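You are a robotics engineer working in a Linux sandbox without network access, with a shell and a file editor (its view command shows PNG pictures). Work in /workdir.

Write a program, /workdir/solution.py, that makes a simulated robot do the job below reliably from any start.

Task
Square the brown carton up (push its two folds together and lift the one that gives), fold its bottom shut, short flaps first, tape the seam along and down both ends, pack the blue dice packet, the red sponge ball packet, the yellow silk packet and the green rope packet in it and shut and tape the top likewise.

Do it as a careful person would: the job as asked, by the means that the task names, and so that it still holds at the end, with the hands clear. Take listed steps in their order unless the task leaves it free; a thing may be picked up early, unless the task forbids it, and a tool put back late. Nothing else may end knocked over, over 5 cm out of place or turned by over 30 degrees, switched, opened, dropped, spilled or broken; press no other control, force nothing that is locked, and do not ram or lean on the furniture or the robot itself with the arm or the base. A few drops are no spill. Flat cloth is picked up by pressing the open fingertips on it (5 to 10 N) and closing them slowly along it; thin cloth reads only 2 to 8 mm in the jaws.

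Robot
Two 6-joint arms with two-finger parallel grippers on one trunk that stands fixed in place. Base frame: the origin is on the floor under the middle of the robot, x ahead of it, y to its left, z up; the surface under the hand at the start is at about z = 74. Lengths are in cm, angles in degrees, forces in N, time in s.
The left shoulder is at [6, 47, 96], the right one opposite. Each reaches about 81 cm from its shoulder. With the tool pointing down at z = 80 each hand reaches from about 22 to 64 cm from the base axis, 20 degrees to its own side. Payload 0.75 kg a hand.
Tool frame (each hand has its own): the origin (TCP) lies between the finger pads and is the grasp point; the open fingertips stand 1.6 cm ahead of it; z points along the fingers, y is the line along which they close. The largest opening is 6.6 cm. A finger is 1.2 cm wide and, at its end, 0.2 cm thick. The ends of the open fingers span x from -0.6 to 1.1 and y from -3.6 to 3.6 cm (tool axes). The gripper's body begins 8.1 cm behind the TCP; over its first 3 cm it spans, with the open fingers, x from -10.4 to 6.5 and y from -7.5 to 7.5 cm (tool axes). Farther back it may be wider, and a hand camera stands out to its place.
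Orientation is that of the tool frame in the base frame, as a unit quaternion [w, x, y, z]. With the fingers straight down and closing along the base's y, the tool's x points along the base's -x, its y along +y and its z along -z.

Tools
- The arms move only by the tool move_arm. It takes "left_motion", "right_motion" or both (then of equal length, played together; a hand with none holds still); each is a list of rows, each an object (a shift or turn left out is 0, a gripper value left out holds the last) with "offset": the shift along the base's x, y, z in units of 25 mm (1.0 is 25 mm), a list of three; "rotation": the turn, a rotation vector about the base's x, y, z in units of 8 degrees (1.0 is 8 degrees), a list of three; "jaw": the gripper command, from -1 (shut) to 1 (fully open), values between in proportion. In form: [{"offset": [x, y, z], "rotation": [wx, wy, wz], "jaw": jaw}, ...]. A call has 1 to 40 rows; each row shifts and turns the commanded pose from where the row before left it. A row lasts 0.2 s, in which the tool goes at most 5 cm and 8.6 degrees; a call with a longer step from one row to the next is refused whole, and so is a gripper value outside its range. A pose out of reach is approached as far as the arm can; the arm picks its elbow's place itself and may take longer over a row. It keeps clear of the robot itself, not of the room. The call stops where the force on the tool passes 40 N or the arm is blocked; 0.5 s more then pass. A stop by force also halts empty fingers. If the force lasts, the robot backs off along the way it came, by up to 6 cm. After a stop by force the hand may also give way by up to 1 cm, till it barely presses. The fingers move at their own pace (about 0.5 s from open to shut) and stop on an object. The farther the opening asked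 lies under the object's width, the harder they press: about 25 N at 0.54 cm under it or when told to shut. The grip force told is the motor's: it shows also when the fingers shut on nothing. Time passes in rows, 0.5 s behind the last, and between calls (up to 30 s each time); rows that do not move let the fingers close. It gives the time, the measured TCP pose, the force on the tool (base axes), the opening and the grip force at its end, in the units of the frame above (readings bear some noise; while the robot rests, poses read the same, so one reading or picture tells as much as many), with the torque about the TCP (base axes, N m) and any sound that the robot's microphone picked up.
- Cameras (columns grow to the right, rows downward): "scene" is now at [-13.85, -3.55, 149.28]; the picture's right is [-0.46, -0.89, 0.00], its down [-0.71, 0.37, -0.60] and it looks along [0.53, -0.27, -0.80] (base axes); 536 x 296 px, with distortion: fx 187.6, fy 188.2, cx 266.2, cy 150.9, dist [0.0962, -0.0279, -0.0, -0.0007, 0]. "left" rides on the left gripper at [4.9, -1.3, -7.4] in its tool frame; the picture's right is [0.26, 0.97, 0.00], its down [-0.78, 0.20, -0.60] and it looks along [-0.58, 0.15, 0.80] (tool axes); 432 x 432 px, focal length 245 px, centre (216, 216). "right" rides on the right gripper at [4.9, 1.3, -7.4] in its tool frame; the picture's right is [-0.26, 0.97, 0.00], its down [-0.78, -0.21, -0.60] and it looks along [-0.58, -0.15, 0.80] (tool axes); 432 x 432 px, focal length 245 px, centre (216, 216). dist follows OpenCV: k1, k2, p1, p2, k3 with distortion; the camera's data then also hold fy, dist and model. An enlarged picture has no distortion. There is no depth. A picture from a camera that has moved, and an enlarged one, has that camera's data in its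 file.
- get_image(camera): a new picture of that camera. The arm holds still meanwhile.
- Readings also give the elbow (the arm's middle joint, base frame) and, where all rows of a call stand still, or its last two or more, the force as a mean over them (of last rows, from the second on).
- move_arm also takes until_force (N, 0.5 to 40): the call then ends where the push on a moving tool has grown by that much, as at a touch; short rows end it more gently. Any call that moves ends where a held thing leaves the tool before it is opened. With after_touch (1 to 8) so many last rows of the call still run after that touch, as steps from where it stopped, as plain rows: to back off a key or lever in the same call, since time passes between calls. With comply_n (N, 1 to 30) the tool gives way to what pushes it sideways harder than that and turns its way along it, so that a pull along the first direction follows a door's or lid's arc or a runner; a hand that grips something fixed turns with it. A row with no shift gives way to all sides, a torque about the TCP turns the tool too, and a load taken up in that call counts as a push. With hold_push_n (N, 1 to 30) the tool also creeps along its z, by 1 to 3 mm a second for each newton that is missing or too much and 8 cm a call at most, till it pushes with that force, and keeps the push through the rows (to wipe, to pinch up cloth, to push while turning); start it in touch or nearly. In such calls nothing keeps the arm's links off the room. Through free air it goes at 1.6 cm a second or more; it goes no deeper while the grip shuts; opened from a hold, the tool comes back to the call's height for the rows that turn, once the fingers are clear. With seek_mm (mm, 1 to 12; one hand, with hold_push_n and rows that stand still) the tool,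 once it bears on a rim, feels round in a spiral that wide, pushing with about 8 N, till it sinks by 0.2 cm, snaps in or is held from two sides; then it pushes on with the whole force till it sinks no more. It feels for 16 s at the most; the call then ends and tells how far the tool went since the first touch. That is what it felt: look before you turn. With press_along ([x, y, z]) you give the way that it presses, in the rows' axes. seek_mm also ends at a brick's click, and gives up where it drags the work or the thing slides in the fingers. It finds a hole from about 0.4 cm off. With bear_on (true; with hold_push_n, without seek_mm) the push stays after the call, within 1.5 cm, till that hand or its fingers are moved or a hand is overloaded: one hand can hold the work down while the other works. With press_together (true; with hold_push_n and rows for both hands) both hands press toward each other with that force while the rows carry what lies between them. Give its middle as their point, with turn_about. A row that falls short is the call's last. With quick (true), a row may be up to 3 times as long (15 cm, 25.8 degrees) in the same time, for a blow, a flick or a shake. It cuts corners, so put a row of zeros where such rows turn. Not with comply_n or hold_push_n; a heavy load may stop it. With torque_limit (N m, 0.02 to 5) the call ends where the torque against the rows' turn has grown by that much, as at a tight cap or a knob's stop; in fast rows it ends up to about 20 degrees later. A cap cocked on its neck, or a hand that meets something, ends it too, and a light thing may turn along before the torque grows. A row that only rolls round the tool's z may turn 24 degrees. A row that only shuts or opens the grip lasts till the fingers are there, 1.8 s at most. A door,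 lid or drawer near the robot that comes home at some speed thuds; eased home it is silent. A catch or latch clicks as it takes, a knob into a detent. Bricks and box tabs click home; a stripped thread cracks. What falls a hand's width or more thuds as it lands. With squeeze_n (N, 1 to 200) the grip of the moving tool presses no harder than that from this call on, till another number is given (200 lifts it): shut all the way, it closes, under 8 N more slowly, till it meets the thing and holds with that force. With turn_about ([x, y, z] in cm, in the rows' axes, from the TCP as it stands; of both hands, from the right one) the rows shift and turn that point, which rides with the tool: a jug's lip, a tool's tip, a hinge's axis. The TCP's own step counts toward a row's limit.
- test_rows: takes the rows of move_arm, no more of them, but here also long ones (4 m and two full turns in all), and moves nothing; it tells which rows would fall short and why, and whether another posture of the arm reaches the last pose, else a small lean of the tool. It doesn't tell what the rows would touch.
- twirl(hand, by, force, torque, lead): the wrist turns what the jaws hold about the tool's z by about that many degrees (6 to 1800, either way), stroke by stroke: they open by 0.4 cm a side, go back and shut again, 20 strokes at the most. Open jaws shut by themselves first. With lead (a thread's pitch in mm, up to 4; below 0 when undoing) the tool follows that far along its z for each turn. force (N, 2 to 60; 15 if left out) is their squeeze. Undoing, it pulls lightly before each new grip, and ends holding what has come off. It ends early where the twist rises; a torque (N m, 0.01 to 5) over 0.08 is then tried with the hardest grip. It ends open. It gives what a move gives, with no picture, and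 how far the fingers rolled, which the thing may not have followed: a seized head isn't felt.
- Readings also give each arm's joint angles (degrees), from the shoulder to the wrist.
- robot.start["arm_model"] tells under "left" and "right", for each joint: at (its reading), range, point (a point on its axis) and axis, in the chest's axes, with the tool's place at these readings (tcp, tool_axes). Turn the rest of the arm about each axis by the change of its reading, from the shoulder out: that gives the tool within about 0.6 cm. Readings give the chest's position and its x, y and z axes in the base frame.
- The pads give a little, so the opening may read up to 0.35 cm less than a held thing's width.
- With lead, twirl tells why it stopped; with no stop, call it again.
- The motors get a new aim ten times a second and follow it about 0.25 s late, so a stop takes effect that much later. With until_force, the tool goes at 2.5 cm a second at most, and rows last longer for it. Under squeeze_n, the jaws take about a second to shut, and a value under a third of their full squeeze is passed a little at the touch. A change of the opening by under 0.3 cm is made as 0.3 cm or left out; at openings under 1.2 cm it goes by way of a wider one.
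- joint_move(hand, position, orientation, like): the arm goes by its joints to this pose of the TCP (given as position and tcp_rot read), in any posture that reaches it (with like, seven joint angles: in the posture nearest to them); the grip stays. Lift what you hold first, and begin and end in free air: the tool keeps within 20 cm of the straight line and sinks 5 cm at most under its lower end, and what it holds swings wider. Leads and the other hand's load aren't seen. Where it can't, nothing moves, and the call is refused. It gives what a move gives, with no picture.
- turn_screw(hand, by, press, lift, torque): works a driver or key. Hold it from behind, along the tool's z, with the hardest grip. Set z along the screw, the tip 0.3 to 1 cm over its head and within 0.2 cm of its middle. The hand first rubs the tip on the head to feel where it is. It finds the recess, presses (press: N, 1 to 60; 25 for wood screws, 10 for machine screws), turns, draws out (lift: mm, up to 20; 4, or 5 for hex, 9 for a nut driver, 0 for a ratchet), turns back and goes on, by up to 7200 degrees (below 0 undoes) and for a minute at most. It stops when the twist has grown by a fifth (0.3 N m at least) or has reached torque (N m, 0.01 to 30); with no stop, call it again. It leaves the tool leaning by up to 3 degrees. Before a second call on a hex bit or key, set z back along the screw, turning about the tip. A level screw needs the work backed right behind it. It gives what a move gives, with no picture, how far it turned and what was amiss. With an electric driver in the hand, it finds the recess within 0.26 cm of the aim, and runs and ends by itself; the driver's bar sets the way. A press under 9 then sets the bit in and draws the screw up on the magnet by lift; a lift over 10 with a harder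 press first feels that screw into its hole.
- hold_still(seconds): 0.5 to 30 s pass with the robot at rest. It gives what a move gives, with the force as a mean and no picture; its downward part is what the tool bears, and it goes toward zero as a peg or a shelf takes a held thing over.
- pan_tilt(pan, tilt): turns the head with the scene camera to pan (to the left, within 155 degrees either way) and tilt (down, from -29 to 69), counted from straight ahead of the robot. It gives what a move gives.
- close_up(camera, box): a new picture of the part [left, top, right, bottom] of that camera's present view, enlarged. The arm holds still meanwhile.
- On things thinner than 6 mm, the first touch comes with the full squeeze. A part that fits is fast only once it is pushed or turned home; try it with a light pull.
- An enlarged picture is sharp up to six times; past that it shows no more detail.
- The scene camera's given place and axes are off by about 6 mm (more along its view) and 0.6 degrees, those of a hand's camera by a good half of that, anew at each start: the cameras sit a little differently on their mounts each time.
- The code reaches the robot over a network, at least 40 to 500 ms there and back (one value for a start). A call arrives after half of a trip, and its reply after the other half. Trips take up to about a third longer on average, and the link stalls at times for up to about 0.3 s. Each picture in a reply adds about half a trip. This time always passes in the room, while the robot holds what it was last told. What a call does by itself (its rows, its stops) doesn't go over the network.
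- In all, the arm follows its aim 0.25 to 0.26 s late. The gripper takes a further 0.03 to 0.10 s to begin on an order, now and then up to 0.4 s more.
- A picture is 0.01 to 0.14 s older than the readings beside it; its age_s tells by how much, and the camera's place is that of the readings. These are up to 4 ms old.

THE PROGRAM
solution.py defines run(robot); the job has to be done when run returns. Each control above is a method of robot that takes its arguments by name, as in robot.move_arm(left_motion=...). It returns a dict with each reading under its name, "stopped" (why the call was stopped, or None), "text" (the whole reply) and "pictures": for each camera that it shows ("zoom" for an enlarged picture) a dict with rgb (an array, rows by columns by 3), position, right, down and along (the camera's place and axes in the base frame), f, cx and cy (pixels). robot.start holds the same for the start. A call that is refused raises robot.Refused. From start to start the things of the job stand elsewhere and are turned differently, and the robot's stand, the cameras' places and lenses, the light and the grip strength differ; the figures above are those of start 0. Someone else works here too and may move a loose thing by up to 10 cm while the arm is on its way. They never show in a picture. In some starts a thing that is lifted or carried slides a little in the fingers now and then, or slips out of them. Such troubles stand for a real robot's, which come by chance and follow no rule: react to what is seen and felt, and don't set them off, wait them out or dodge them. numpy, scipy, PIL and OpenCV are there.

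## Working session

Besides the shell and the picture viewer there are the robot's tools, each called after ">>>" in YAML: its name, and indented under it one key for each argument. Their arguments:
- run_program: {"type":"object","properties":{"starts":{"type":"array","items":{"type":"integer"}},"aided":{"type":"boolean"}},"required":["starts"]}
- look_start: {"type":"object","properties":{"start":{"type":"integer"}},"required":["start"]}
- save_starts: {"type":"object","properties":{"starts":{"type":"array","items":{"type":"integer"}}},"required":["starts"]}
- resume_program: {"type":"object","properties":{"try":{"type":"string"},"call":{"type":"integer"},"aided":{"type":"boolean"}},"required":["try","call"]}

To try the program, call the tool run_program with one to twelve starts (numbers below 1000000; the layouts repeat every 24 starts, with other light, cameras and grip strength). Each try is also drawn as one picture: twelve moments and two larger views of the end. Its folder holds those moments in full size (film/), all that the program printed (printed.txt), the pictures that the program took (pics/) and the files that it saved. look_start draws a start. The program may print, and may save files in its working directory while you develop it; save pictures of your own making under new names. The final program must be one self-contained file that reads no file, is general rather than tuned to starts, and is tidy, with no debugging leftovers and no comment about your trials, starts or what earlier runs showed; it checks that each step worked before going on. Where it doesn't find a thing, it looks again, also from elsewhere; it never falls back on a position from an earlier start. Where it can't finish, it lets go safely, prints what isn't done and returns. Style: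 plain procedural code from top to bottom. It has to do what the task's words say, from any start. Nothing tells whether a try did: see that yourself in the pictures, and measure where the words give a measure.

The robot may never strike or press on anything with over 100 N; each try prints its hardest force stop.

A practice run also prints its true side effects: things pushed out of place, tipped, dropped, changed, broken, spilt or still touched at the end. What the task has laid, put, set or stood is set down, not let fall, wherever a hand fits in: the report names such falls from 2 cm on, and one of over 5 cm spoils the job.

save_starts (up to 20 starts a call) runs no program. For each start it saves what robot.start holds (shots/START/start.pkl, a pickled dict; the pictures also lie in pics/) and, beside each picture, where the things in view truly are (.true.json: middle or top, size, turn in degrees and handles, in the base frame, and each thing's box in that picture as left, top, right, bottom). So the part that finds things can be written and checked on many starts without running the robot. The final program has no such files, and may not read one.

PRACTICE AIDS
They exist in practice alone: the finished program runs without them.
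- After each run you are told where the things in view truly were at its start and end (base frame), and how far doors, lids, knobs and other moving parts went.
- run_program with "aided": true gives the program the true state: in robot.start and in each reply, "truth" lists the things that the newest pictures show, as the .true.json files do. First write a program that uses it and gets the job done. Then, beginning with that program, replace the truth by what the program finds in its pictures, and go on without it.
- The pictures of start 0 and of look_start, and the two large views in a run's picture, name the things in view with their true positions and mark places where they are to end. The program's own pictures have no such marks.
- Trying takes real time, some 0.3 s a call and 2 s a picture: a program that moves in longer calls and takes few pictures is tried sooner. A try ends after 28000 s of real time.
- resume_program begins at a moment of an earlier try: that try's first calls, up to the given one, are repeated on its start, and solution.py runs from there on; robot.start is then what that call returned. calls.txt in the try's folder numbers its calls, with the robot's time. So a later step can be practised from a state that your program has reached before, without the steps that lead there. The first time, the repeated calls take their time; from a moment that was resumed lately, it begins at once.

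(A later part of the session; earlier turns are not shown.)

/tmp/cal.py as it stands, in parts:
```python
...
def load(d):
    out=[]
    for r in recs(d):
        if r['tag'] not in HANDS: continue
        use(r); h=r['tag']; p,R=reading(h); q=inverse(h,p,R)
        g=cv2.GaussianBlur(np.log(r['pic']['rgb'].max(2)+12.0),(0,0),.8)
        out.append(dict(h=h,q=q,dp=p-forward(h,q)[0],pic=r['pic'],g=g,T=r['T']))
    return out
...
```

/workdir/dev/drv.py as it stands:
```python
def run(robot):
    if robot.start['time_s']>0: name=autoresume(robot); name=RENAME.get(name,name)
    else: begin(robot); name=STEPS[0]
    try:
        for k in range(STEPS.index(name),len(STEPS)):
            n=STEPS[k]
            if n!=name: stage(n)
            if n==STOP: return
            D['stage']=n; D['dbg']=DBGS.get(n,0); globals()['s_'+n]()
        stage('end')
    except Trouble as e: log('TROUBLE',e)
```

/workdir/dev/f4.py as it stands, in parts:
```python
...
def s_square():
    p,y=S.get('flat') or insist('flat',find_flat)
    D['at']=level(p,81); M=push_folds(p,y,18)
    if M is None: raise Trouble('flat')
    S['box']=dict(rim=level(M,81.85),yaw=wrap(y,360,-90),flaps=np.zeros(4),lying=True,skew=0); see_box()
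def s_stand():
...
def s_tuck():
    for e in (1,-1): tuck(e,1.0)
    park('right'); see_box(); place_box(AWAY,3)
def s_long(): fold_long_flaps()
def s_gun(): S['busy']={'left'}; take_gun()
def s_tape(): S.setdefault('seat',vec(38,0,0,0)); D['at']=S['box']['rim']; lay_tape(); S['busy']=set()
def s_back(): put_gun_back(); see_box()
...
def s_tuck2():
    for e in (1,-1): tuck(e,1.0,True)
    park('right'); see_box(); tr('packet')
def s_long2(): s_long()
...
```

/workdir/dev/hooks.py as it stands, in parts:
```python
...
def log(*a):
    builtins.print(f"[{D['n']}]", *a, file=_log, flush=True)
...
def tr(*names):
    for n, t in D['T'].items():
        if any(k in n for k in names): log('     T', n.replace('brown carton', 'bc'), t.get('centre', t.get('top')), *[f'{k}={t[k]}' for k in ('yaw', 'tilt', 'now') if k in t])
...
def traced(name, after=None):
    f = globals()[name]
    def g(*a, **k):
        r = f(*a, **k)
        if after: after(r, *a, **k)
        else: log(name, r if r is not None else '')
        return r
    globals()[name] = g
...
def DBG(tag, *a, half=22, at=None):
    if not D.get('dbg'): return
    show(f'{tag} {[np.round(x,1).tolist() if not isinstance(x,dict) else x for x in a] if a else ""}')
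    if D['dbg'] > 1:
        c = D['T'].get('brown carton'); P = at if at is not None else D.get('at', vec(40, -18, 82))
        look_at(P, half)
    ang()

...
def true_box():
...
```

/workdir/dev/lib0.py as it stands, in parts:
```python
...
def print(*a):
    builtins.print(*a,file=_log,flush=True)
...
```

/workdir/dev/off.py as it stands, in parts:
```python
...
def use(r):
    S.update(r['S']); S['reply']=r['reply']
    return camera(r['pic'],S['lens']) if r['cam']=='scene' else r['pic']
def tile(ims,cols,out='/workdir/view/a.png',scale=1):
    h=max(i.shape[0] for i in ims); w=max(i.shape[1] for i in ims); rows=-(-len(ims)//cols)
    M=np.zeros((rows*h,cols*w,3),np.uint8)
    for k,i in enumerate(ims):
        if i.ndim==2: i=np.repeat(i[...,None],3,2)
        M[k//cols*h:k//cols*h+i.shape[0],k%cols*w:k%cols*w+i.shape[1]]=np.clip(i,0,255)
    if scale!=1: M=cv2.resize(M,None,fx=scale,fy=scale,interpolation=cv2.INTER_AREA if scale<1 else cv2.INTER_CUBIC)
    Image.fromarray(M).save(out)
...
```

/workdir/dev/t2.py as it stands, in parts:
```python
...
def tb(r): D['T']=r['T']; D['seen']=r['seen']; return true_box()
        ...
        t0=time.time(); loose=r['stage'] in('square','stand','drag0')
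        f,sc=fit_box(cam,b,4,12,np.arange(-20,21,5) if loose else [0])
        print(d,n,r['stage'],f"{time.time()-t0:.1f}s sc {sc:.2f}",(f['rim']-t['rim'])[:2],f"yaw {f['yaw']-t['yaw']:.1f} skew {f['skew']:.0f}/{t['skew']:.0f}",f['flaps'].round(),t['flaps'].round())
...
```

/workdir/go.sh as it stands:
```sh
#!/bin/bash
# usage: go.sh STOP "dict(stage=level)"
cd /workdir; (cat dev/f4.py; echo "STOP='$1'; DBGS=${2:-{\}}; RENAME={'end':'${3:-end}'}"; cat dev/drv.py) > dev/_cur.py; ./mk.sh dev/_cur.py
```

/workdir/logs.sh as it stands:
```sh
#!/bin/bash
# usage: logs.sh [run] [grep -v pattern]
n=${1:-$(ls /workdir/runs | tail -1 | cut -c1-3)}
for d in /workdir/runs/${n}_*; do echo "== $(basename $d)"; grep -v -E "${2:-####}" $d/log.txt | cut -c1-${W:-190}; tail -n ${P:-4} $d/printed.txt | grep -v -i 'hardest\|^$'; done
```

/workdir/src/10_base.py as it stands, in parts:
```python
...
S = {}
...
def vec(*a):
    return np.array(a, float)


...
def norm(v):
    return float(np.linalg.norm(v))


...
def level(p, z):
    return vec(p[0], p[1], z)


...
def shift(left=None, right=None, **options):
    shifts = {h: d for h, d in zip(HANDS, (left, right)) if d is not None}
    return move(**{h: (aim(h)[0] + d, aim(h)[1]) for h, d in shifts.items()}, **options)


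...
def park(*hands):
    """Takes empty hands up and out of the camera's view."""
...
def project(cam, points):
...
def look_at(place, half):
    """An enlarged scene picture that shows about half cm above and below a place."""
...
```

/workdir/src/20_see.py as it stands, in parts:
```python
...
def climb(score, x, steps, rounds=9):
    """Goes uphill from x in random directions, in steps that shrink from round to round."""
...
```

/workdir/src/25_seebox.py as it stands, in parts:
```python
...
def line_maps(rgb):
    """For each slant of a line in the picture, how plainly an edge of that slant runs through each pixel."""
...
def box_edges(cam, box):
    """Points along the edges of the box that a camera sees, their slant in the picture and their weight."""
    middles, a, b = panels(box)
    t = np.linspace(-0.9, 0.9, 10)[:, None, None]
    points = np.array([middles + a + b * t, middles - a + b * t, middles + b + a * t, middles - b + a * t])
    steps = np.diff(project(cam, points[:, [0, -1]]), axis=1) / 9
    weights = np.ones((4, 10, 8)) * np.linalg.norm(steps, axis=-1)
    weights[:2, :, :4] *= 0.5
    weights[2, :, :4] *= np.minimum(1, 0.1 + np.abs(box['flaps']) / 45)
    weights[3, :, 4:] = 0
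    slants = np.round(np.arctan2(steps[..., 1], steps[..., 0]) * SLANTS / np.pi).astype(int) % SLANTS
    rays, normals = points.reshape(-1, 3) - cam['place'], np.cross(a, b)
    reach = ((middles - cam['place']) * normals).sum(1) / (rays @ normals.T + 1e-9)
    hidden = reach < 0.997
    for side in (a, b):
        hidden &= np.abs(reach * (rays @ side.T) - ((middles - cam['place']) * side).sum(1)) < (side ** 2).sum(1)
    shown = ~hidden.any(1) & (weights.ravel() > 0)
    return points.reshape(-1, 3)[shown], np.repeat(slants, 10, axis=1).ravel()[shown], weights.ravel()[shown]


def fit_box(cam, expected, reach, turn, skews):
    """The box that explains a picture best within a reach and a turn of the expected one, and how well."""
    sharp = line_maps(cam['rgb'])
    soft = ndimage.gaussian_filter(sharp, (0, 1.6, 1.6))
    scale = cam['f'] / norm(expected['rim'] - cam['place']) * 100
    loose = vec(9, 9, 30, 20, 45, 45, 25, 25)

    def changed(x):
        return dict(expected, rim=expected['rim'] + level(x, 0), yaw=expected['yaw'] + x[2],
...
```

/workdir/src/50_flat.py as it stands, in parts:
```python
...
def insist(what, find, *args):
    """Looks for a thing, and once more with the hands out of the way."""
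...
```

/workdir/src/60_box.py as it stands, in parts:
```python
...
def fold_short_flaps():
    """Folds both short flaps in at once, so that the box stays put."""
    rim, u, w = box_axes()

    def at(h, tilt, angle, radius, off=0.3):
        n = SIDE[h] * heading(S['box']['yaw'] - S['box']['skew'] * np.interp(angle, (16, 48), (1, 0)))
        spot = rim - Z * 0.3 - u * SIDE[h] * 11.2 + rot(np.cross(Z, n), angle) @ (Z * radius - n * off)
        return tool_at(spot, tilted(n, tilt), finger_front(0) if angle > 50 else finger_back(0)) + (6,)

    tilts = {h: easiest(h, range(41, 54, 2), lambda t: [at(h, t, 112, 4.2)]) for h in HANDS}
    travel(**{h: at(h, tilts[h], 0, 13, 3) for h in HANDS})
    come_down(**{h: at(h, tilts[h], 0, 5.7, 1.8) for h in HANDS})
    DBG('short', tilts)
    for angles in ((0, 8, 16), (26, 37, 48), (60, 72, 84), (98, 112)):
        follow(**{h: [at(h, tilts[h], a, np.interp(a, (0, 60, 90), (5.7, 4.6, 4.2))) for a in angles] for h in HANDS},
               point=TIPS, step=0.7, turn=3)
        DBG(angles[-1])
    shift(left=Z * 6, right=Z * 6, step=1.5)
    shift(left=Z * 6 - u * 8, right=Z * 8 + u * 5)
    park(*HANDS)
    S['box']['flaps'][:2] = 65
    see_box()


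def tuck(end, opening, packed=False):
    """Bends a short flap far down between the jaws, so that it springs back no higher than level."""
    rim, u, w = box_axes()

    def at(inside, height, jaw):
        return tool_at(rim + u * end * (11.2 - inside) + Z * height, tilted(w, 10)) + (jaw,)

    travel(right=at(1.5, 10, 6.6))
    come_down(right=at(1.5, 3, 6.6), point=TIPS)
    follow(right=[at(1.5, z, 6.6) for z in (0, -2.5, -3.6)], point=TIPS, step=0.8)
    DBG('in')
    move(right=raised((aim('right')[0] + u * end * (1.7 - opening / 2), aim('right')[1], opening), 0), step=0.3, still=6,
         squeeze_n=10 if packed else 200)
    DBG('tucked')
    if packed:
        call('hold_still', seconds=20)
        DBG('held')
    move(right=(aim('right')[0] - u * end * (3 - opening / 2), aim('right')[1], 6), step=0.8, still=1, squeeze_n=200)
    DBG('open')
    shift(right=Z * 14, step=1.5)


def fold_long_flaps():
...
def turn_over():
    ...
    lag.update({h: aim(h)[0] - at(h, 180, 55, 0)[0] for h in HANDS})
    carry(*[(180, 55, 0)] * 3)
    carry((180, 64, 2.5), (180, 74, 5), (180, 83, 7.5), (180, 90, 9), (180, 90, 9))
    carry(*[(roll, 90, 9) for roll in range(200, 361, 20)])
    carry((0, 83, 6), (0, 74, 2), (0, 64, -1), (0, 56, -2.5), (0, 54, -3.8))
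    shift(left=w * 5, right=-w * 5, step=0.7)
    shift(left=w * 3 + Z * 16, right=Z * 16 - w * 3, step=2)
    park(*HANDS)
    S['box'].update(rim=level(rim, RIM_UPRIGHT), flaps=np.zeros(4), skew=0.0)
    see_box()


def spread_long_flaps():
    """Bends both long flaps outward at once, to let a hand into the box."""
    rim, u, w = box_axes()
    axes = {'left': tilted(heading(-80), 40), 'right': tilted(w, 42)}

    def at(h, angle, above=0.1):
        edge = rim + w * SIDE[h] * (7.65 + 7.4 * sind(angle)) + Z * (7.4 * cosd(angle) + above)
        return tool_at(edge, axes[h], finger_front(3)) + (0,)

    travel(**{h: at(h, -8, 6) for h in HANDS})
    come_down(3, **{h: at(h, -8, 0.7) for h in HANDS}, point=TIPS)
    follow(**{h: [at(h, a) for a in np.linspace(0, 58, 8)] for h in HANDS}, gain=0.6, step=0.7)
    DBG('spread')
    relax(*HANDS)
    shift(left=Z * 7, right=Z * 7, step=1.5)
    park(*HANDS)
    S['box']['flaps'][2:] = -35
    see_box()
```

View /workdir/view/a.png

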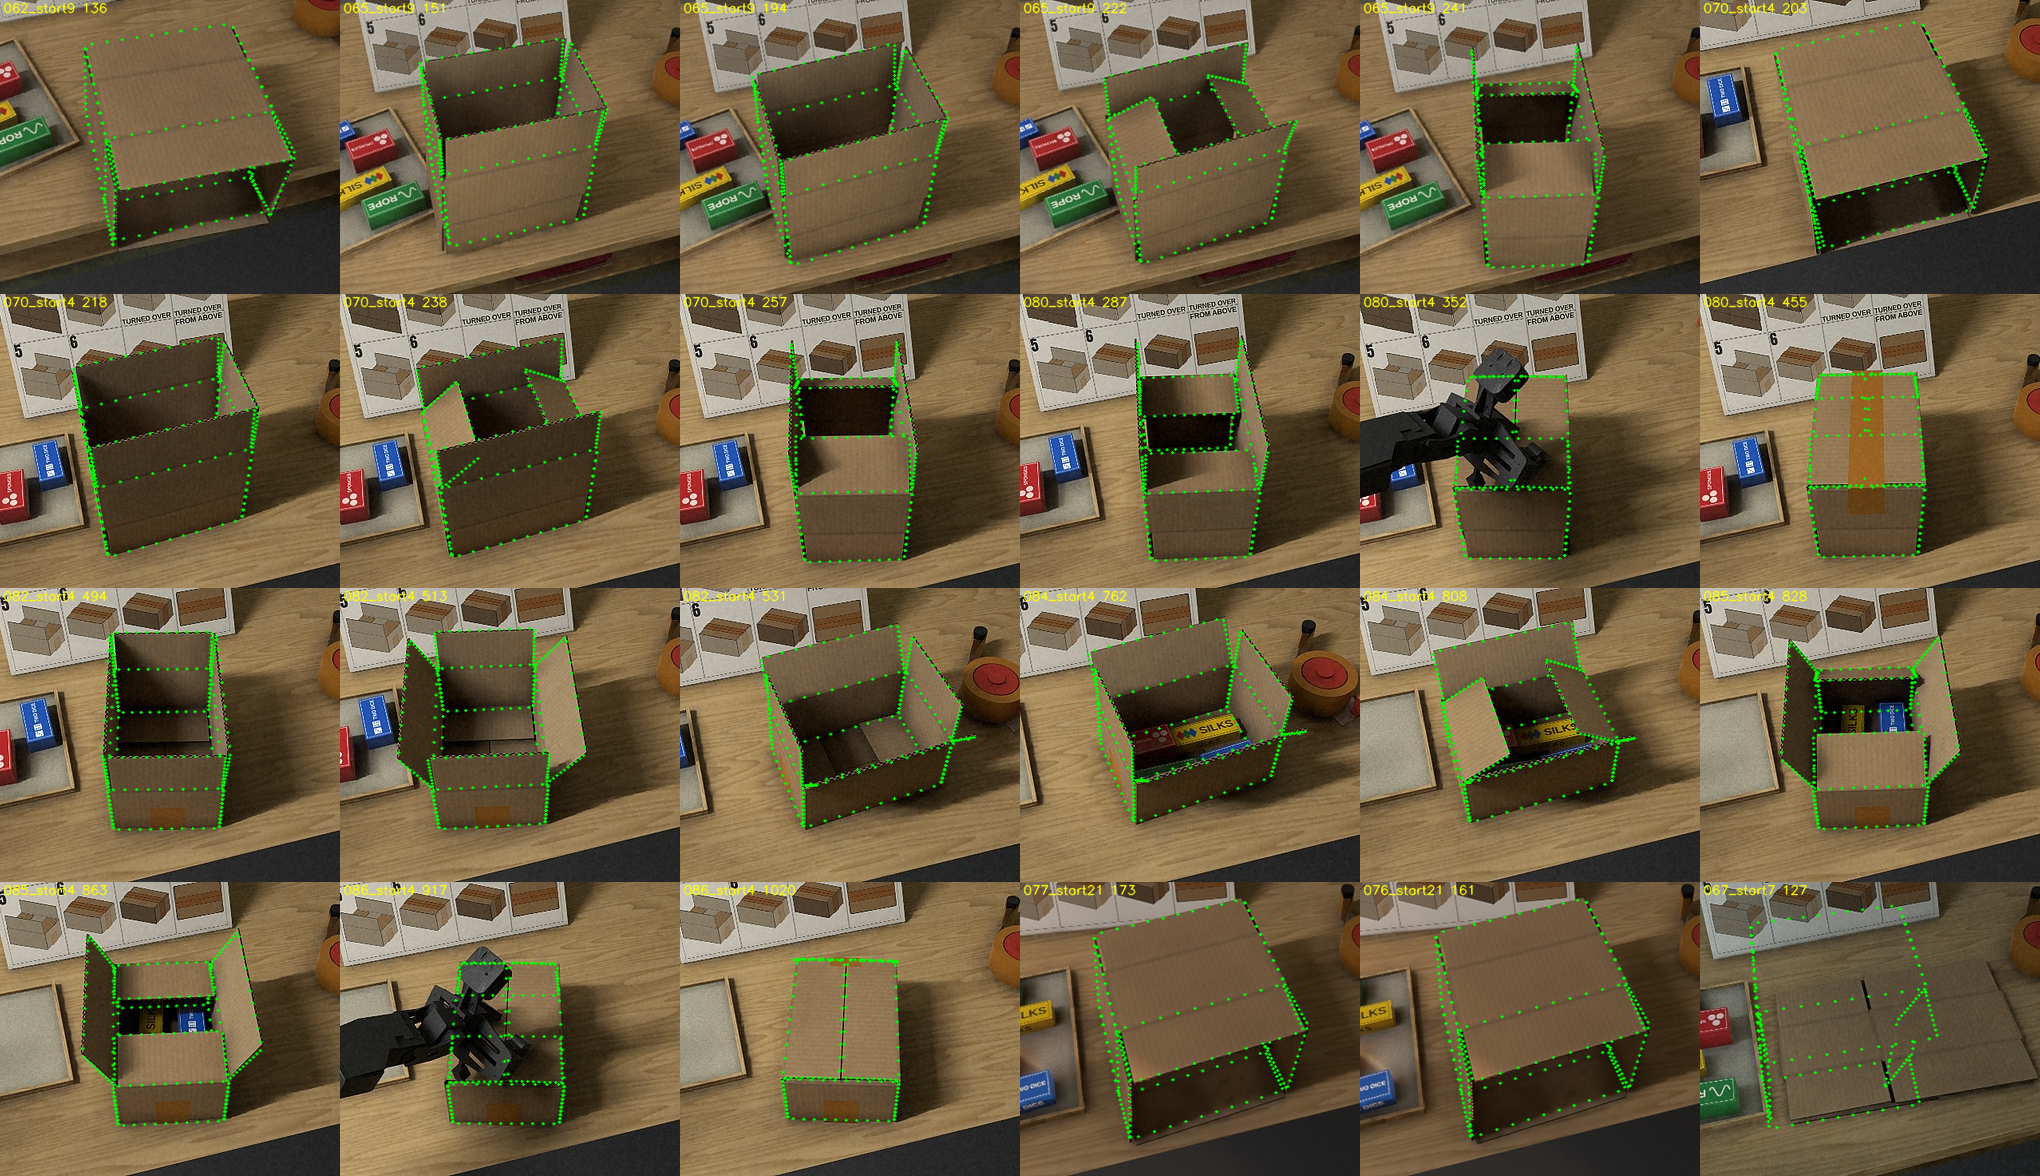

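```bash
cd /workdir && python3 - <<'E'
s=open('src/25_seebox.py').read()
a=s.index('def fit_box')
s=s[:a]+'''def fit_box(cam, expected, reach, turn, bent):
    """The box that explains a picture best within a reach and a turn of the expected one, and how well.

    bent lists the flaps that may stand far from their expected angle.
    """
    sharp = line_maps(cam['rgb'])
    soft = ndimage.gaussian_filter(sharp, (0, 1.6, 1.6))
    scale = 100 * cam['f'] / norm(expected['rim'] - cam['place'])
    shut = min(expected['flaps'][2:]) > 75
    doubt = vec(6, 6, 20, 3 if expected['taped'] else 15, *[25 if k in bent else 4 for k in range(4)])

    def changed(x):
        return dict(expected, rim=expected['rim'] + level(x, 0), yaw=expected['yaw'] + x[2],
                    skew=expected['skew'] + x[3], flaps=expected['flaps'] + x[4:] * [not shut, not shut, 1, 1])

    def score(x, lines=soft):
        points, slants, weights = box_edges(cam, changed(x))
        uv = project(cam, points)
        fit = ndimage.map_coordinates(lines, [slants, uv[:, 1], uv[:, 0]], order=1) @ weights
        return fit / scale - 0.02 * np.log1p((x / doubt) ** 2).sum()

    shifts = np.array([(x, y, 0) for x in np.arange(-reach, reach + 0.1, 0.6) for y in np.arange(-reach, reach + 0.1, 0.5)])
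    rough = []
    for yaw in np.arange(-turn, turn + 1, 3):
        for skew in [0] if expected['taped'] or shut else range(-20, 21, 4):
            x = vec(0, 0, yaw, skew - expected['skew'], 0, 0, 0, 0)
            points, slants, weights = box_edges(cam, changed(x))
            uv = np.clip(np.round(project(cam, points + shifts[:, None])).astype(int), 0, np.array(soft.shape[:0:-1]) - 1)
            x[:2] = shifts[(soft[slants, uv[..., 1], uv[..., 0]] @ weights).argmax(), :2]
            rough.append(x)
    fits = []
    for x in sorted(rough, key=score)[-5:]:
        for k in range(4, 8):
            angles = np.arange(-60, 121, 4) - expected['flaps'][k - 4]
            x = max((np.r_[x[:k], a, x[k + 1:]] for a in [0, *angles]), key=score)
        x, _ = climb(score, x, vec(0.5, 0.5, 2, 3, 4, 4, 4, 4), 2)
        fits.append(climb(lambda x: score(x, sharp), x, vec(0.25, 0.25, 1, 1.5, 3, 3, 3, 3), 3))
    x, fit = max(fits, key=lambda f: f[1])
    return changed(x), fit
'''
s=s.replace("    weights[3, :, 4:] = 0\n","    weights[3, :, 4:] = 0\n    weights[..., 4:6] *= min(box['flaps'][2:]) < 75\n")
open('src/25_seebox.py','w').write(s)
t=open('dev/t2.py').read()
t=t.replace("f,sc=fit_box(cam,b,4,12,np.arange(-20,21,5) if loose else [0])","b['taped']=b['rim'][2]<88 and not b['lying'] or r['stage']=='back'; f,sc=fit_box(cam,b,4,12,{'short':(0,1),'short2':(0,1),'tuck':(0,1),'tuck2':(0,1),'flare':(2,3)}.get(r['stage'],()))")
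open('dev/t2.py','w').write(t)
E
python3 dev/t2.py
```

```text
062_start9 136 square 2.6s sc 0.75 [-0.14  0.22] yaw 0.1 skew 3/1 [-1. -1.  1. -0.] [0. 0. 0. 0.]
065_start9 151 stand 2.6s sc 0.60 [ 1.03 -0.17] yaw -4.3 skew -1/5 [-4.  3. -1. -2.] [-0.  0.  0.  0.]
065_start9 194 drag0 2.6s sc 0.74 [0.22 0.18] yaw -1.2 skew 0/3 [-5.  2. -7. -5.] [-0.  0.  0.  1.]
065_start9 222 short 2.5s sc 0.64 [ 0.83 -0.19] yaw 0.2 skew 3/2 [ 62.  71.  -1. -12.] [61. 71.  1. -1.]
065_start9 241 turn1 2.5s sc 0.82 [-0.1   0.42] yaw 1.7 skew 4/3 [59. 63.  3. -3.] [61. 70.  1. -1.]
070_start4 203 square 2.5s sc 0.76 [ 0.3  -0.01] yaw 0.4 skew -2/0 [-1. -0.  1. 14.] [0. 0. 0. 0.]
070_start4 218 stand 2.5s sc 0.98 [0.44 0.61] yaw 0.5 skew 3/4 [-1. -1. -5.  3.] [0. 0. 1. 0.]
070_start4 238 short 2.5s sc 0.85 [0.49 0.35] yaw 0.5 skew 3/3 [59. 49. -6.  2.] [58. 65.  0. -2.]
070_start4 257 turn1 2.6s sc 0.81 [0.64 0.58] yaw 0.5 skew 3/3 [57. 65. -1. -1.] [57. 51.  0. -0.]
080_start4 287 tuck 2.5s sc 0.99 [0.61 0.5 ] yaw -0.0 skew 2/3 [96. 93. -1. -2.] [98. 98.  0. -1.]
080_start4 352 tape 2.1s sc 0.49 [0.46 0.56] yaw 0.5 skew -1/-0 [90. 90. 89. 90.] [101.  98.  89.  91.]
080_start4 455 back 2.1s sc 0.58 [0.47 0.5 ] yaw 0.8 skew -0/-0 [90. 90. 89. 90.] [98. 98. 90. 91.]
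082_start4 494 flip 2.2s sc 0.90 [0.48 0.66] yaw 1.0 skew 1/0 [-4. -0. -0. -0.] [ 0. -0.  0.  1.]
082_start4 513 flare 2.1s sc 0.95 [0.59 0.57] yaw 0.4 skew -1/0 [ -4.   0. -28. -37.] [  0.  -0. -35. -35.]
082_start4 531 topack 2.1s sc 1.03 [0.92 0.22] yaw 0.6 skew 0/0 [  1.  -3. -35. -37.] [  0.  -0. -27. -32.]
084_start4 762 pack 2.1s sc 0.98 [0.87 0.47] yaw 0.0 skew 0/1 [ -1.  -1. -31. -35.] [  0.  -0. -27. -34.]
084_start4 808 short2 2.0s sc 0.99 [0.58 0.45] yaw 1.3 skew 1/0 [ 56.  63. -32. -36.] [ 56.  65. -27. -32.]
085_start4 828 turn2 2.0s sc 0.93 [0.68 0.58] yaw 1.1 skew 1/0 [ 55.  63. -28. -29.] [ 56.  62. -27. -27.]
085_start4 863 tuck2 2.0s sc 1.00 [0.36 0.68] yaw 0.6 skew 1/0 [ 85.  76. -27. -30.] [ 89.  81. -27. -27.]
086_start4 917 tape2 2.0s sc 0.57 [0.54 0.42] yaw 1.2 skew -1/-0 [90. 90. 90. 89.] [92. 92. 90. 90.]
086_start4 1020 back2 1.9s sc 0.75 [0.54 0.49] yaw 1.1 skew -0/-0 [90. 90. 89. 88.] [90. 90. 90. 90.]
077_start21 173 square 2.3s sc 0.98 [-6.99 -1.37] yaw -0.0 skew 8/0 [-2. -1.  3. -5.] [0. 0. 0. 0.]
076_start21 161 square 2.3s sc 0.98 [-6.82 -1.14] yaw 0.5 skew 8/0 [-3. -0.  6.  4.] [0. 0. 0. 0.]
067_start7 127 square 2.2s sc 0.26 [0.84 9.62] yaw -0.7 skew 6/87 [-0.  2.  0.  0.] [0. 0. 0. 0.]
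```

```bash
cd /workdir && python3 - <<'E'
import sys; sys.path.insert(0,'dev')
from t2 import *
ims=[]
for d,n in (('065_start9',151),('065_start9',222),('065_start9',194)):
    r=pickle.load(open(f'runs/{d}/p{n:04d}.pkl','rb')); cam=use(r); b=dict(S['box']); b.setdefault('skew',0); b['lying']=False; b['taped']=False; t=tb(r); print(t)
    for k,v in r['T'].items():
        if 'carton' in k and k in r['seen'] and n==151: print(k,v.get('centre'),v.get('now'),v.get('tilt'),v.get('foot_top_z'))
    im=cv2.resize(cam['rgb'],None,fx=2.5,fy=2.5,interpolation=cv2.INTER_CUBIC)
    P,_,W=box_edges(cam,dict(b,**{k:t[k] for k in('rim','yaw','skew','flaps')}))
    for q in project(cam,P): cv2.circle(im,tuple(np.round((q*2.5+.75)*16).astype(int)),18,(0,255,0),-1,cv2.LINE_AA,4)
    ims.append(im[:,400:1000])
tile(ims,3)
E
```

```text
{'rim': array([ 41.6 , -18.55,  91.6 ]), 'yaw': -87.0, 'skew': 4.859599338745554, 'flaps': array([-0. ,  0. ,  0. ,  0.2]), 'wall': 85.3, 'tilt': 90, 'z': np.float64(87.3)}
brown carton inside None None None None
brown carton back bottom flap [49.2, -19.3, 96.2] 0.0 None None
brown carton back wall [49.3, -18.8, 87.3] 94.7 None None
brown carton front bottom flap [33.9, -18.9, 96.2] 0.2 None None
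brown carton left bottom flap [41.0, -7.9, 96.5] 0.0 None None
brown carton front top flap [34.0, -17.8, 78.4] 1.4 None None
brown carton [33.9, -18.3, 87.3] None 90 [81.6, 93.0]
brown carton right bottom flap [42.1, -30.2, 95.1] -0.0 None None
brown carton right wall [42.1, -29.7, 86.6] 85.3 None None
brown carton right top flap [42.1, -29.2, 78.1] 0.0 None None
{'rim': array([ 39.45, -18.5 ,  91.6 ]), 'yaw': -85.0, 'skew': 2.0068679940209506, 'flaps': array([61.1, 70.6,  0.7, -1.4]), 'wall': 87.5, 'tilt': 85, 'z': np.float64(87.30000000000001)}
{'rim': array([ 40.25, -17.95,  91.6 ]), 'yaw': -86.0, 'skew': 2.876697285924564, 'flaps': array([-0. ,  0. ,  0. ,  1.3]), 'wall': 86.9, 'tilt': 86, 'z': np.float64(87.3)}
```

View /workdir/view/a.png

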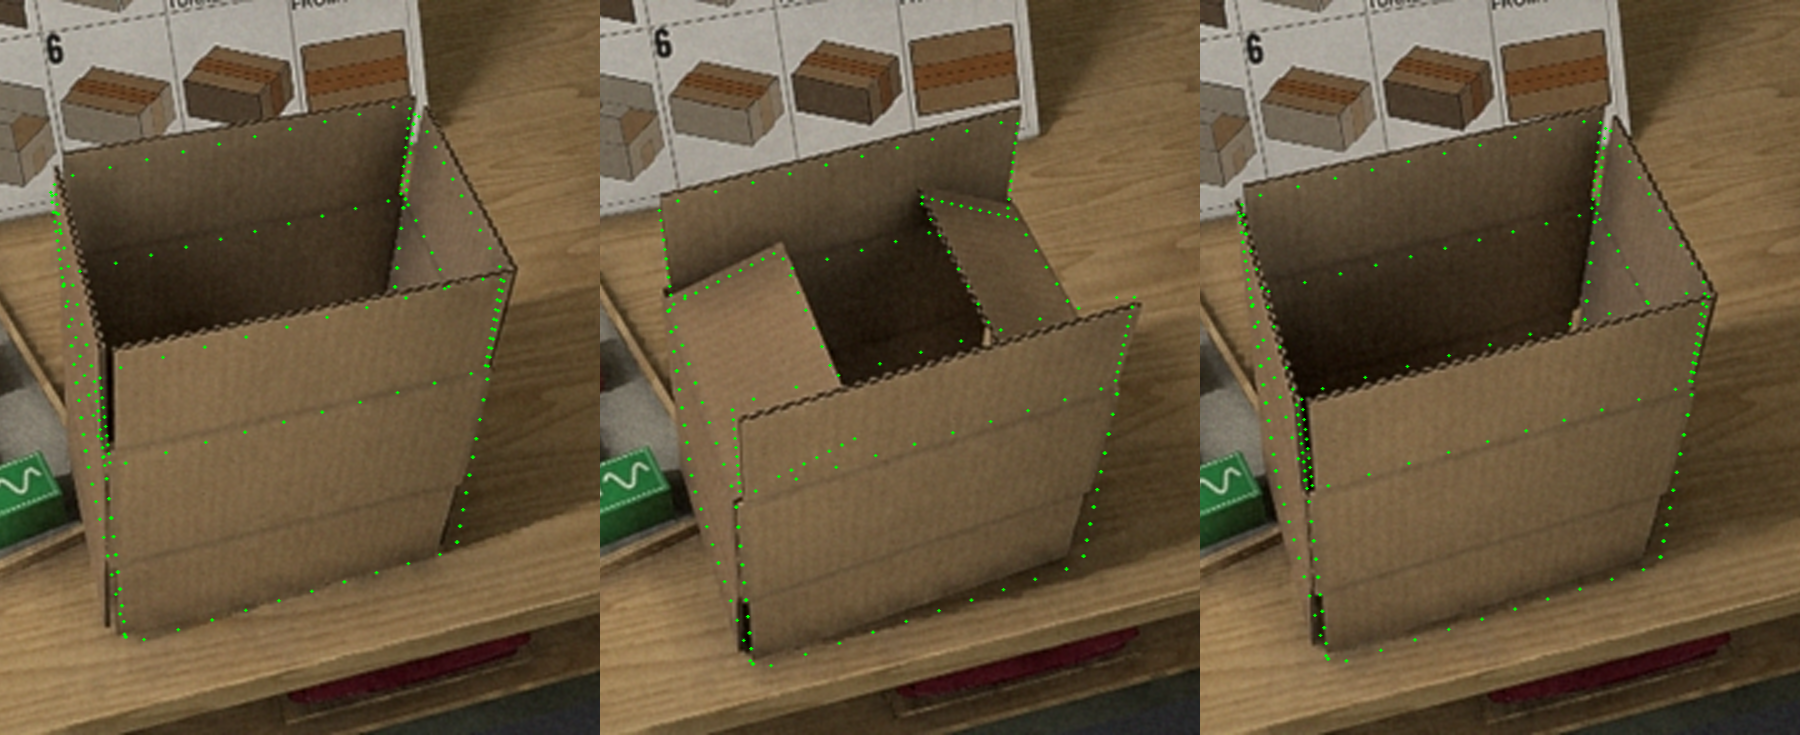

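```bash
cd /workdir && cat >> src/25_seebox.py <<'E'


def find_box(box, bent=()):
    """The box as the scene camera shows it, if it is in about the given state; else None."""
    for turn in (15, 9, 9):
        cam = look_at(level(box['rim'], box['rim'][2] - 3), 22)
        found, fit = fit_box(cam, box, 10 if turn > 9 else 3, turn, bent)
        if norm(found['rim'] - box['rim']) < 5 and abs(found['yaw'] - box['yaw']) < turn - 2:
            break
        box = dict(box, rim=found['rim'], yaw=found['yaw'])
    return found if fit > (0.33 if min(box['flaps'][2:]) > 75 else 0.5) else None


def see_box(*bent):
    S['box'] = insist('the box as it should stand now', find_box, S['box'], bent)
E
python3 - <<'E'
s=open('/workdir/src/60_box.py').read()
s=s.replace("""    S['box']['flaps'][:2] = 65
    see_box()""","""    S['box']['flaps'][:2] = 62
    see_box(0, 1)""")
s=s.replace("""    S['box']['flaps'][2:] = -35
    see_box()""","""    S['box']['flaps'][2:] = -33
    see_box(2, 3)""")
s=s.replace("""    park('right')
    DBG('alone')""","""    park('right')
    S['box']['flaps'][:] = 90
    DBG('alone')""")
s=s.replace("""    shift(right=Z * 14, step=1.5)
""","""    shift(right=Z * 14, step=1.5)
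    S['box']['flaps'][0 if end > 0 else 1] = 86 if packed else 96
""")
s=s.replace("flaps=np.zeros(4), skew=0.0)","flaps=np.zeros(4), skew=0.0, taped=True)")
open('/workdir/src/60_box.py','w').write(s)
s=open('/workdir/dev/f4.py').read()
s=s.replace("lying=True,skew=0)","lying=True,skew=0,taped=False)").replace("park('right'); see_box(); place_box","park('right'); see_box(0,1); place_box").replace("park('right'); see_box(); tr('packet')","park('right'); see_box(0,1); tr('packet')")
s=s.replace("def s_tape(): ","def s_tape(): S['box'].setdefault('taped',S['box']['rim'][2]<88); S['box']['flaps'][:]=90; ")
open('/workdir/dev/f4.py','w').write(s)
s=open('/workdir/dev/hooks.py').read()
s+='''
def _box_after(r, cam, expected, *a):
    f, fit = r; keep = S.get('box'); S['box'] = f
    try:
        t = true_box(); e = '' if f['lying'] else f"err {(f['rim'] - t['rim'])[:2]}"
        log('box', f['rim'], f"{f['yaw']:.0f} fit {fit:.2f}", e, f"{f['yaw'] - t['yaw']:.0f} skew {f['skew']:.0f}/{t['skew']:.0f}", f['flaps'].round().astype(int), t['flaps'].round().astype(int), *([f"wall {t['wall']:.0f}"] if f['lying'] else [f"TILT {t['tilt']}"] if abs(t['tilt'] - 90) > 1 else []))
    except Exception as e: log('box', f, fit)
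    S['box'] = keep
traced('fit_box', _box_after)
'''
open('/workdir/dev/hooks.py','w').write(s)
E
./go.sh end "dict(tape2=1)"
```

```text
built
```

>>> resume_program:
  try: "086_start4"
  call: 916
  aided: true

```text
start 4: the program ran to its end; ended at 1714 s after 72 calls; force stops 0; side effects: none; picture: runs/095_start4/film.png
truly, at the start (base frame, cm): blue dice packet middle [50.9, 4.5, 76.0], turned 3.0 degrees; brown carton inside top [34.7, -18.7, 81.8], turned -8.0 degrees; red sponge ball packet middle [45.3, 11.0, 76.5], turned -2.0 degrees; yellow silk packet middle [50.3, 17.6, 75.8], turned 2.0 degrees; green rope packet middle [46.2, 23.8, 76.3], turned -3.0 degrees; brown carton left bottom flap middle [30.7, -22.3, 74.8], turned to 0.0 degrees (shut 90.0, open 0.0); brown carton front bottom flap middle [34.1, -23.1, 74.2], turned to 0.0 degrees (shut 90.0, open 0.0); brown carton left wall middle [31.8, -13.9, 74.8], turned to 2.0 degrees (shut 90.0, open 0.0); brown carton back bottom flap middle [49.0, -25.1, 75.1], turned to 0.0 degrees (shut 90.0, open 0.0); brown carton back wall middle [50.2, -16.3, 75.1], turned to 178.0 degrees (shut 90.0, open 0.0); brown carton left top flap middle [33.0, -5.4, 74.8], turned to 0.0 degrees (shut 90.0, open 0.0); brown carton front top flap middle [36.5, -5.5, 74.2], turned to 0.0 degrees (shut 90.0, open 0.0); brown carton back top flap middle [51.3, -7.5, 75.1], turned to 0.0 degrees (shut 90.0, open 0.0); red tape gun middle [44.4, -43.8, 76.9], turned 17.0 degrees; stock tray middle [48.3, 14.0, 74.6], turned 0.0 degrees; carton leaflet middle [74.7, -12.8, 87.3], turned -89.0 degrees
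truly, at the end (base frame, cm): brown carton middle [36.2, -22.3, 79.2], turned 163.0 degrees; red tape gun middle [45.7, -51.7, 76.9], turned 12.0 degrees; brown carton front top flap middle [37.3, -18.6, 84.3], turned to 90.3 degrees (shut 90.0, open 0.0); red t-shirt middle [59.4, 42.7, 79.0], its own corners (two of the hem, then the upper outer ends) [[55.1, 32.8, 74.6], [56.9, 36.0, 74.5], [63.4, 33.0, 77.4], [61.9, 33.0, 74.8]], the middle of its top edge [61.6, 48.5, 82.3], 12% lying open; washing basket middle [60.0, 43.0, 78.2], turned -180.0 degrees; brown carton right top flap middle [31.3, -12.8, 83.9], turned to 90.0 degrees (shut 90.0, open 0.0); brown carton left top flap middle [45.4, -17.0, 83.9], turned to 90.0 degrees (shut 90.0, open 0.0)
truly, parts that move: brown carton left bottom flap turns from 90 (shut) to 0 (open) degrees: 0 at the start, 0 to 89.7 on the way, 89.7 at the end; brown carton front bottom flap turns from 90 (shut) to 0 (open) degrees: 0 at the start, 0 to 0 on the way, 0 at the end; brown carton left wall turns from 90 (shut) to 0 (open) degrees: 2 at the start, 2 to 89.7 on the way, 89.7 at the end; brown carton back bottom flap turns from 90 (shut) to 0 (open) degrees: 0 at the start, 0 to 0 on the way, 0 at the end; brown carton back wall turns from 90 (shut) to 0 (open) degrees: 178 at the start, 90.3 to 178 on the way, 90.3 at the end; brown carton left top flap turns from 90 (shut) to 0 (open) degrees: 0 at the start, 0 to 92.4 on the way, 90 at the end; brown carton front top flap turns from 90 (shut) to 0 (open) degrees: 0 at the start, 0 to 90.5 on the way, 90.3 at the end; brown carton back top flap turns from 90 (shut) to 0 (open) degrees: 0 at the start, 0 to 90.5 on the way, 90.3 at the end
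```

```bash
cd /workdir && W=150 ./logs.sh "" '  A ' | sed 's/skew.*F\[/F[/'
```

```text
== 095_start4
[916] 086_start4 tape2 0.07
[917] box [ 38.9 -14.5  84.3] -16 fit 0.56 err [0.5 0.4] 1 skew -1/-0 [90 90 90 89] [92 92 90 90]
[919] seat [42.2 -0.4 -1.1 -1.8] 65 true tilt 86 est 85.0
[921]  [15.5 -0.   3. ] 8 est [14.7 -0.3  2.1] lag [0.5 0.2 0.6] F[-13 -10  -7] 
[922]  [15.5 -0.   3. ] 8 est [15.3 -0.   1.7] lag [0.6 0.2 1.3] F[13  9  0] 
[923] seat [42.9 -0.3 -1.1 -2.8] 82 true tilt 89 est 88.9
[924]  [15.  0.  0.] 8 est [14.9 -0.2 -1.1] lag [0.7 0.3 2. ] F[17 13 -4] 
[925]  [15.   0.  -2.5] 8 est [14.8 -0.  -2.8] lag [0.8 0.3 2.1] F[15 13 -5] 
[926]  [15.   0.  -4.5] 8 est [15.  -0.1 -4.3] lag [0.9 0.4 2.1] F[14  9 -3] 
[927]  [15.   0.  -5.3] 8 est [15.1  0.2 -4.4] lag [0.8 0.3 1.5] F[ 8  4 -1] 
[928]  [12.6  0.  -5.3] 8 est [13.5 -0.2 -6. ] lag [0.7 0.4 1.9] F[16 11 -6] 
[929]  [12.6  0.  -5.3] 8 est [12.5 -0.1 -5.5] lag [0.7 0.4 2. ] F[16 12 -6] 
[930]  [12.6  0.  -5.3] 8 est [12.5 -0.4 -5.2] lag [0.3 0.5 2. ] F[16 10 -7] 
[931]  [12.6  0.  -5.3] 8 est [12.4 -0.7 -5. ] lag [-0.3  0.7  1.8] F[17 10 -6] 
[931] wall  t=1597.9 | l p[ 35.  -14.1  86.5] e[ 0.2 -1.   2.8] a3.5 F[-1.8  0.7 17.9] g6.55 | r p[ 50.7 -16.6  99.6] e[ 1.5 -0.6 -1.7] a3.1 F[19.1  5
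[932]  [12.6  0.  -4. ] 8 est [12.2 -0.8 -4.4] lag [-0.6  1.   2. ] F[  8   3 -12] RIP
[933]  [12.6  0.  -2.6] 8 est [12.1 -0.9 -2.9] lag [-0.8  1.2  2.2] F[ 10   2 -11] RIP
[934]  [12.6  0.  -1.2] 8 est [12.1 -0.6 -1.3] lag [-0.9  1.4  2.2] F[  7   2 -13] RIP
[935]  [12.3 -0.   0. ] 10 est [12.  -0.2 -0. ] lag [-0.9  1.5  2.2] F[  9   3 -10] 
[936]  [12.1 -0.   1. ] 12 est [11.1  0.7  1. ] lag [-0.3  1.3  2.2] F[ 3  2 -9] 
[937]  [11.5  0.   1.6] 14 est [10.5  1.   1.8] lag [0.3 0.7 2.1] F[13 12 -4] 
[938]  [10.5  0.   1.6] 15 est [10.2  0.4  1.7] lag [0.5 0.4 2.1] F[13 11 -2] 
[938] rim  t=1606.8 | l p[ 35.  -14.1  86.5] e[ 0.2 -1.   2.8] a3.5 F[-2.3  0.  17.8] g6.55 | r p[ 47.5 -14.6 106.2] e[ 0.8  0.7 -2. ] a4.6 F[15.7  7.
[939] seat [42.3 -0.3 -1.3 -3.8] 54 true tilt 89 est 89.6
[940]  [9.2 0.  1.6] 15 est [9.8 0.1 1.5] lag [0.2 0.3 2.1] F[11 10  1] 
[941]  [7.2 0.  1.6] 15 est [8.1 0.3 1.5] lag [-0.4  0.1  2.1] F[10  7  6] RIP
[942]  [ 4.9 -0.   1.6] 15 est [5.3 0.4 1.5] lag [-0.7 -0.1  2.1] F[10  7  5] RIP
[950] aside  t=1626.3 | l p[41.  -9.4 86.6] e[ 0.4 -0.6  2.2] a2.2 F[-3.7  4.  17.3] g0.0 | r p[ 42.1 -13.4 106. ] e[ 0.9  0.4 -2.2] a1.4 F[6.1 2.2 2.
[951] seat [42.  -0.4 -1.2 -3.7] 57 true tilt 90 est 89.4
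[952]  [ 2.3 -0.   1.6] 15 est [2.4 0.2 1.5] lag [-0.7 -0.2  2.1] F[7 6 6] RIP
[953]  [-0.3  0.   1.6] 15 est [-0.2  0.1  1.4] lag [-0.8 -0.3  2.1] F[8 8 6] RIP
[954]  [-2.9  0.   1.6] 15 est [-2.9  0.   1.4] lag [-0.8 -0.3  2.1] F[7 7 6] RIP
[955]  [-5.5  0.   1.6] 15 est [-5.5  0.1  1.4] lag [-0.8 -0.3  2.1] F[6 8 6] RIP
[956]  [-8.1  0.   1.6] 15 est [-8.1  0.1  1.4] lag [-0.8 -0.4  2.1] F[5 7 6] RIP
[957]  [-10.7  -0.    1.6] 15 est [-10.6   0.1   1.4] lag [-0.9 -0.4  2.1] F[4 7 6] RIP
[957] near  t=1637.8 | l p[41.  -9.5 86.6] e[ 0.4 -0.6  2.2] a2.4 F[-2.7  3.9 16.6] g0.0 | r p[ 27.2  -9.1 105.9] e[ 1.2  0.7 -2.3] a1.5 F[6.2 5.6 5.7
[958]  [-12.1   0.    1.5] 18 est [-13.2  -0.7   0.2] lag [-0.2 -0.   3.1] F[ 3 13 -3] 
[959]  [-13.1  -0.    1.4] 24 est [-13.5  -0.2   0.6] lag [-0.   0.1  3.5] F[ 0 13 -3] 
[960]  [-13.6   0.    1. ] 32 est [-13.9   0.3   1.5] lag [ 0.2 -0.1  3.2] F[1 1 0] 
[961]  [-13.8  -0.    0.3] 41 est [-13.9   0.1   0.3] lag [ 0.2 -0.2  3.2] F[1 1 1] 
[962]  [-13.8  -0.   -0.5] 50 est [-13.8  -0.2  -0.7] lag [ 0.3 -0.   3.3] F[ 2 -1 -1] 
[963]  [-12.9   0.   -1.2] 55 est [-12.4   0.   -1.2] lag [ 0.2 -0.   3.3] F[0 1 1] 
[964]  [-12.9   0.   -1.7] 57 est [-11.9   0.2  -1.9] lag [ 0.3 -0.1  3.4] F[0 2 2] 
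[965]  [-12.9   0.   -2.3] 58 est [-11.    0.1  -2.3] lag [ 0.5 -0.1  3.4] F[-3  0  1] 
[965] over  t=1651.9 | l p[41.1 -9.5 86.6] e[ 0.4 -0.7  2.2] a2.4 F[-1.5  2.6 15.7] g0.0 | r p[14.3 -5.6 95.5] e[ 0.1  0.6 -2.6] a3.3 F[-2.8  1.2  1. 
[966]  [-12.9   0.   -3.2] 58 est [-11.    0.1  -3.2] lag [ 0.7 -0.1  3.4] F[-4  0  1] 
[967]  [-12.9   0.   -4.1] 58 est [-10.8   0.1  -4. ] lag [ 0.8 -0.2  3.4] F[-4  0  1] 
[968]  [-12.9   0.   -5. ] 58 est [-10.8   0.1  -5.2] lag [ 0.8 -0.2  3.5] F[-3  1  2] 
[969]  [-12.9   0.   -6. ] 58 est [-10.7   0.1  -5.9] lag [ 0.9 -0.2  3.4] F[-3  1  1] 
[969] down  t=1656.5 | l p[41.1 -9.6 86.6] e[ 0.4 -0.7  2.2] a2.4 F[-1.8  2.2 15.3] g0.0 | r p[14.6 -5.6 91.9] e[-0.2  0.6 -2.6] a3.1 F[-2.9  1.7  1.4
[971] snap  t=1662.1 | l p[41.1 -9.6 86.6] e[ 0.4 -0.7  2.2] a2.4 F[-1.2  2.3 15.4] g0.0 | r p[ 10.3 -12.4  97.2] e[ 0.6  0.7 -3.3] a2.3 F[-2.9 10.4 -
[972]   >> heard: snap
[976] taped  t=1674.9 | l p[ 27.3  49.8 103.7] e[ 0.3 -0.2 -0.3] a0.5 F[8.7 1.2 3.4] g6.59 | r p[  8.3 -20.3 105.5] e[ 0.8  0.4 -3. ] a2.4 F[-1.4  3.4
[976] #### ck back2 t=1674.9
[988] box [ 39.  -14.4  84.3] -16 fit 0.53 err [0.5 0.6] 1 skew -1/-1 [90 90 90 88] [90 90 90 90]
[988] #### ck end t=1713.4
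```

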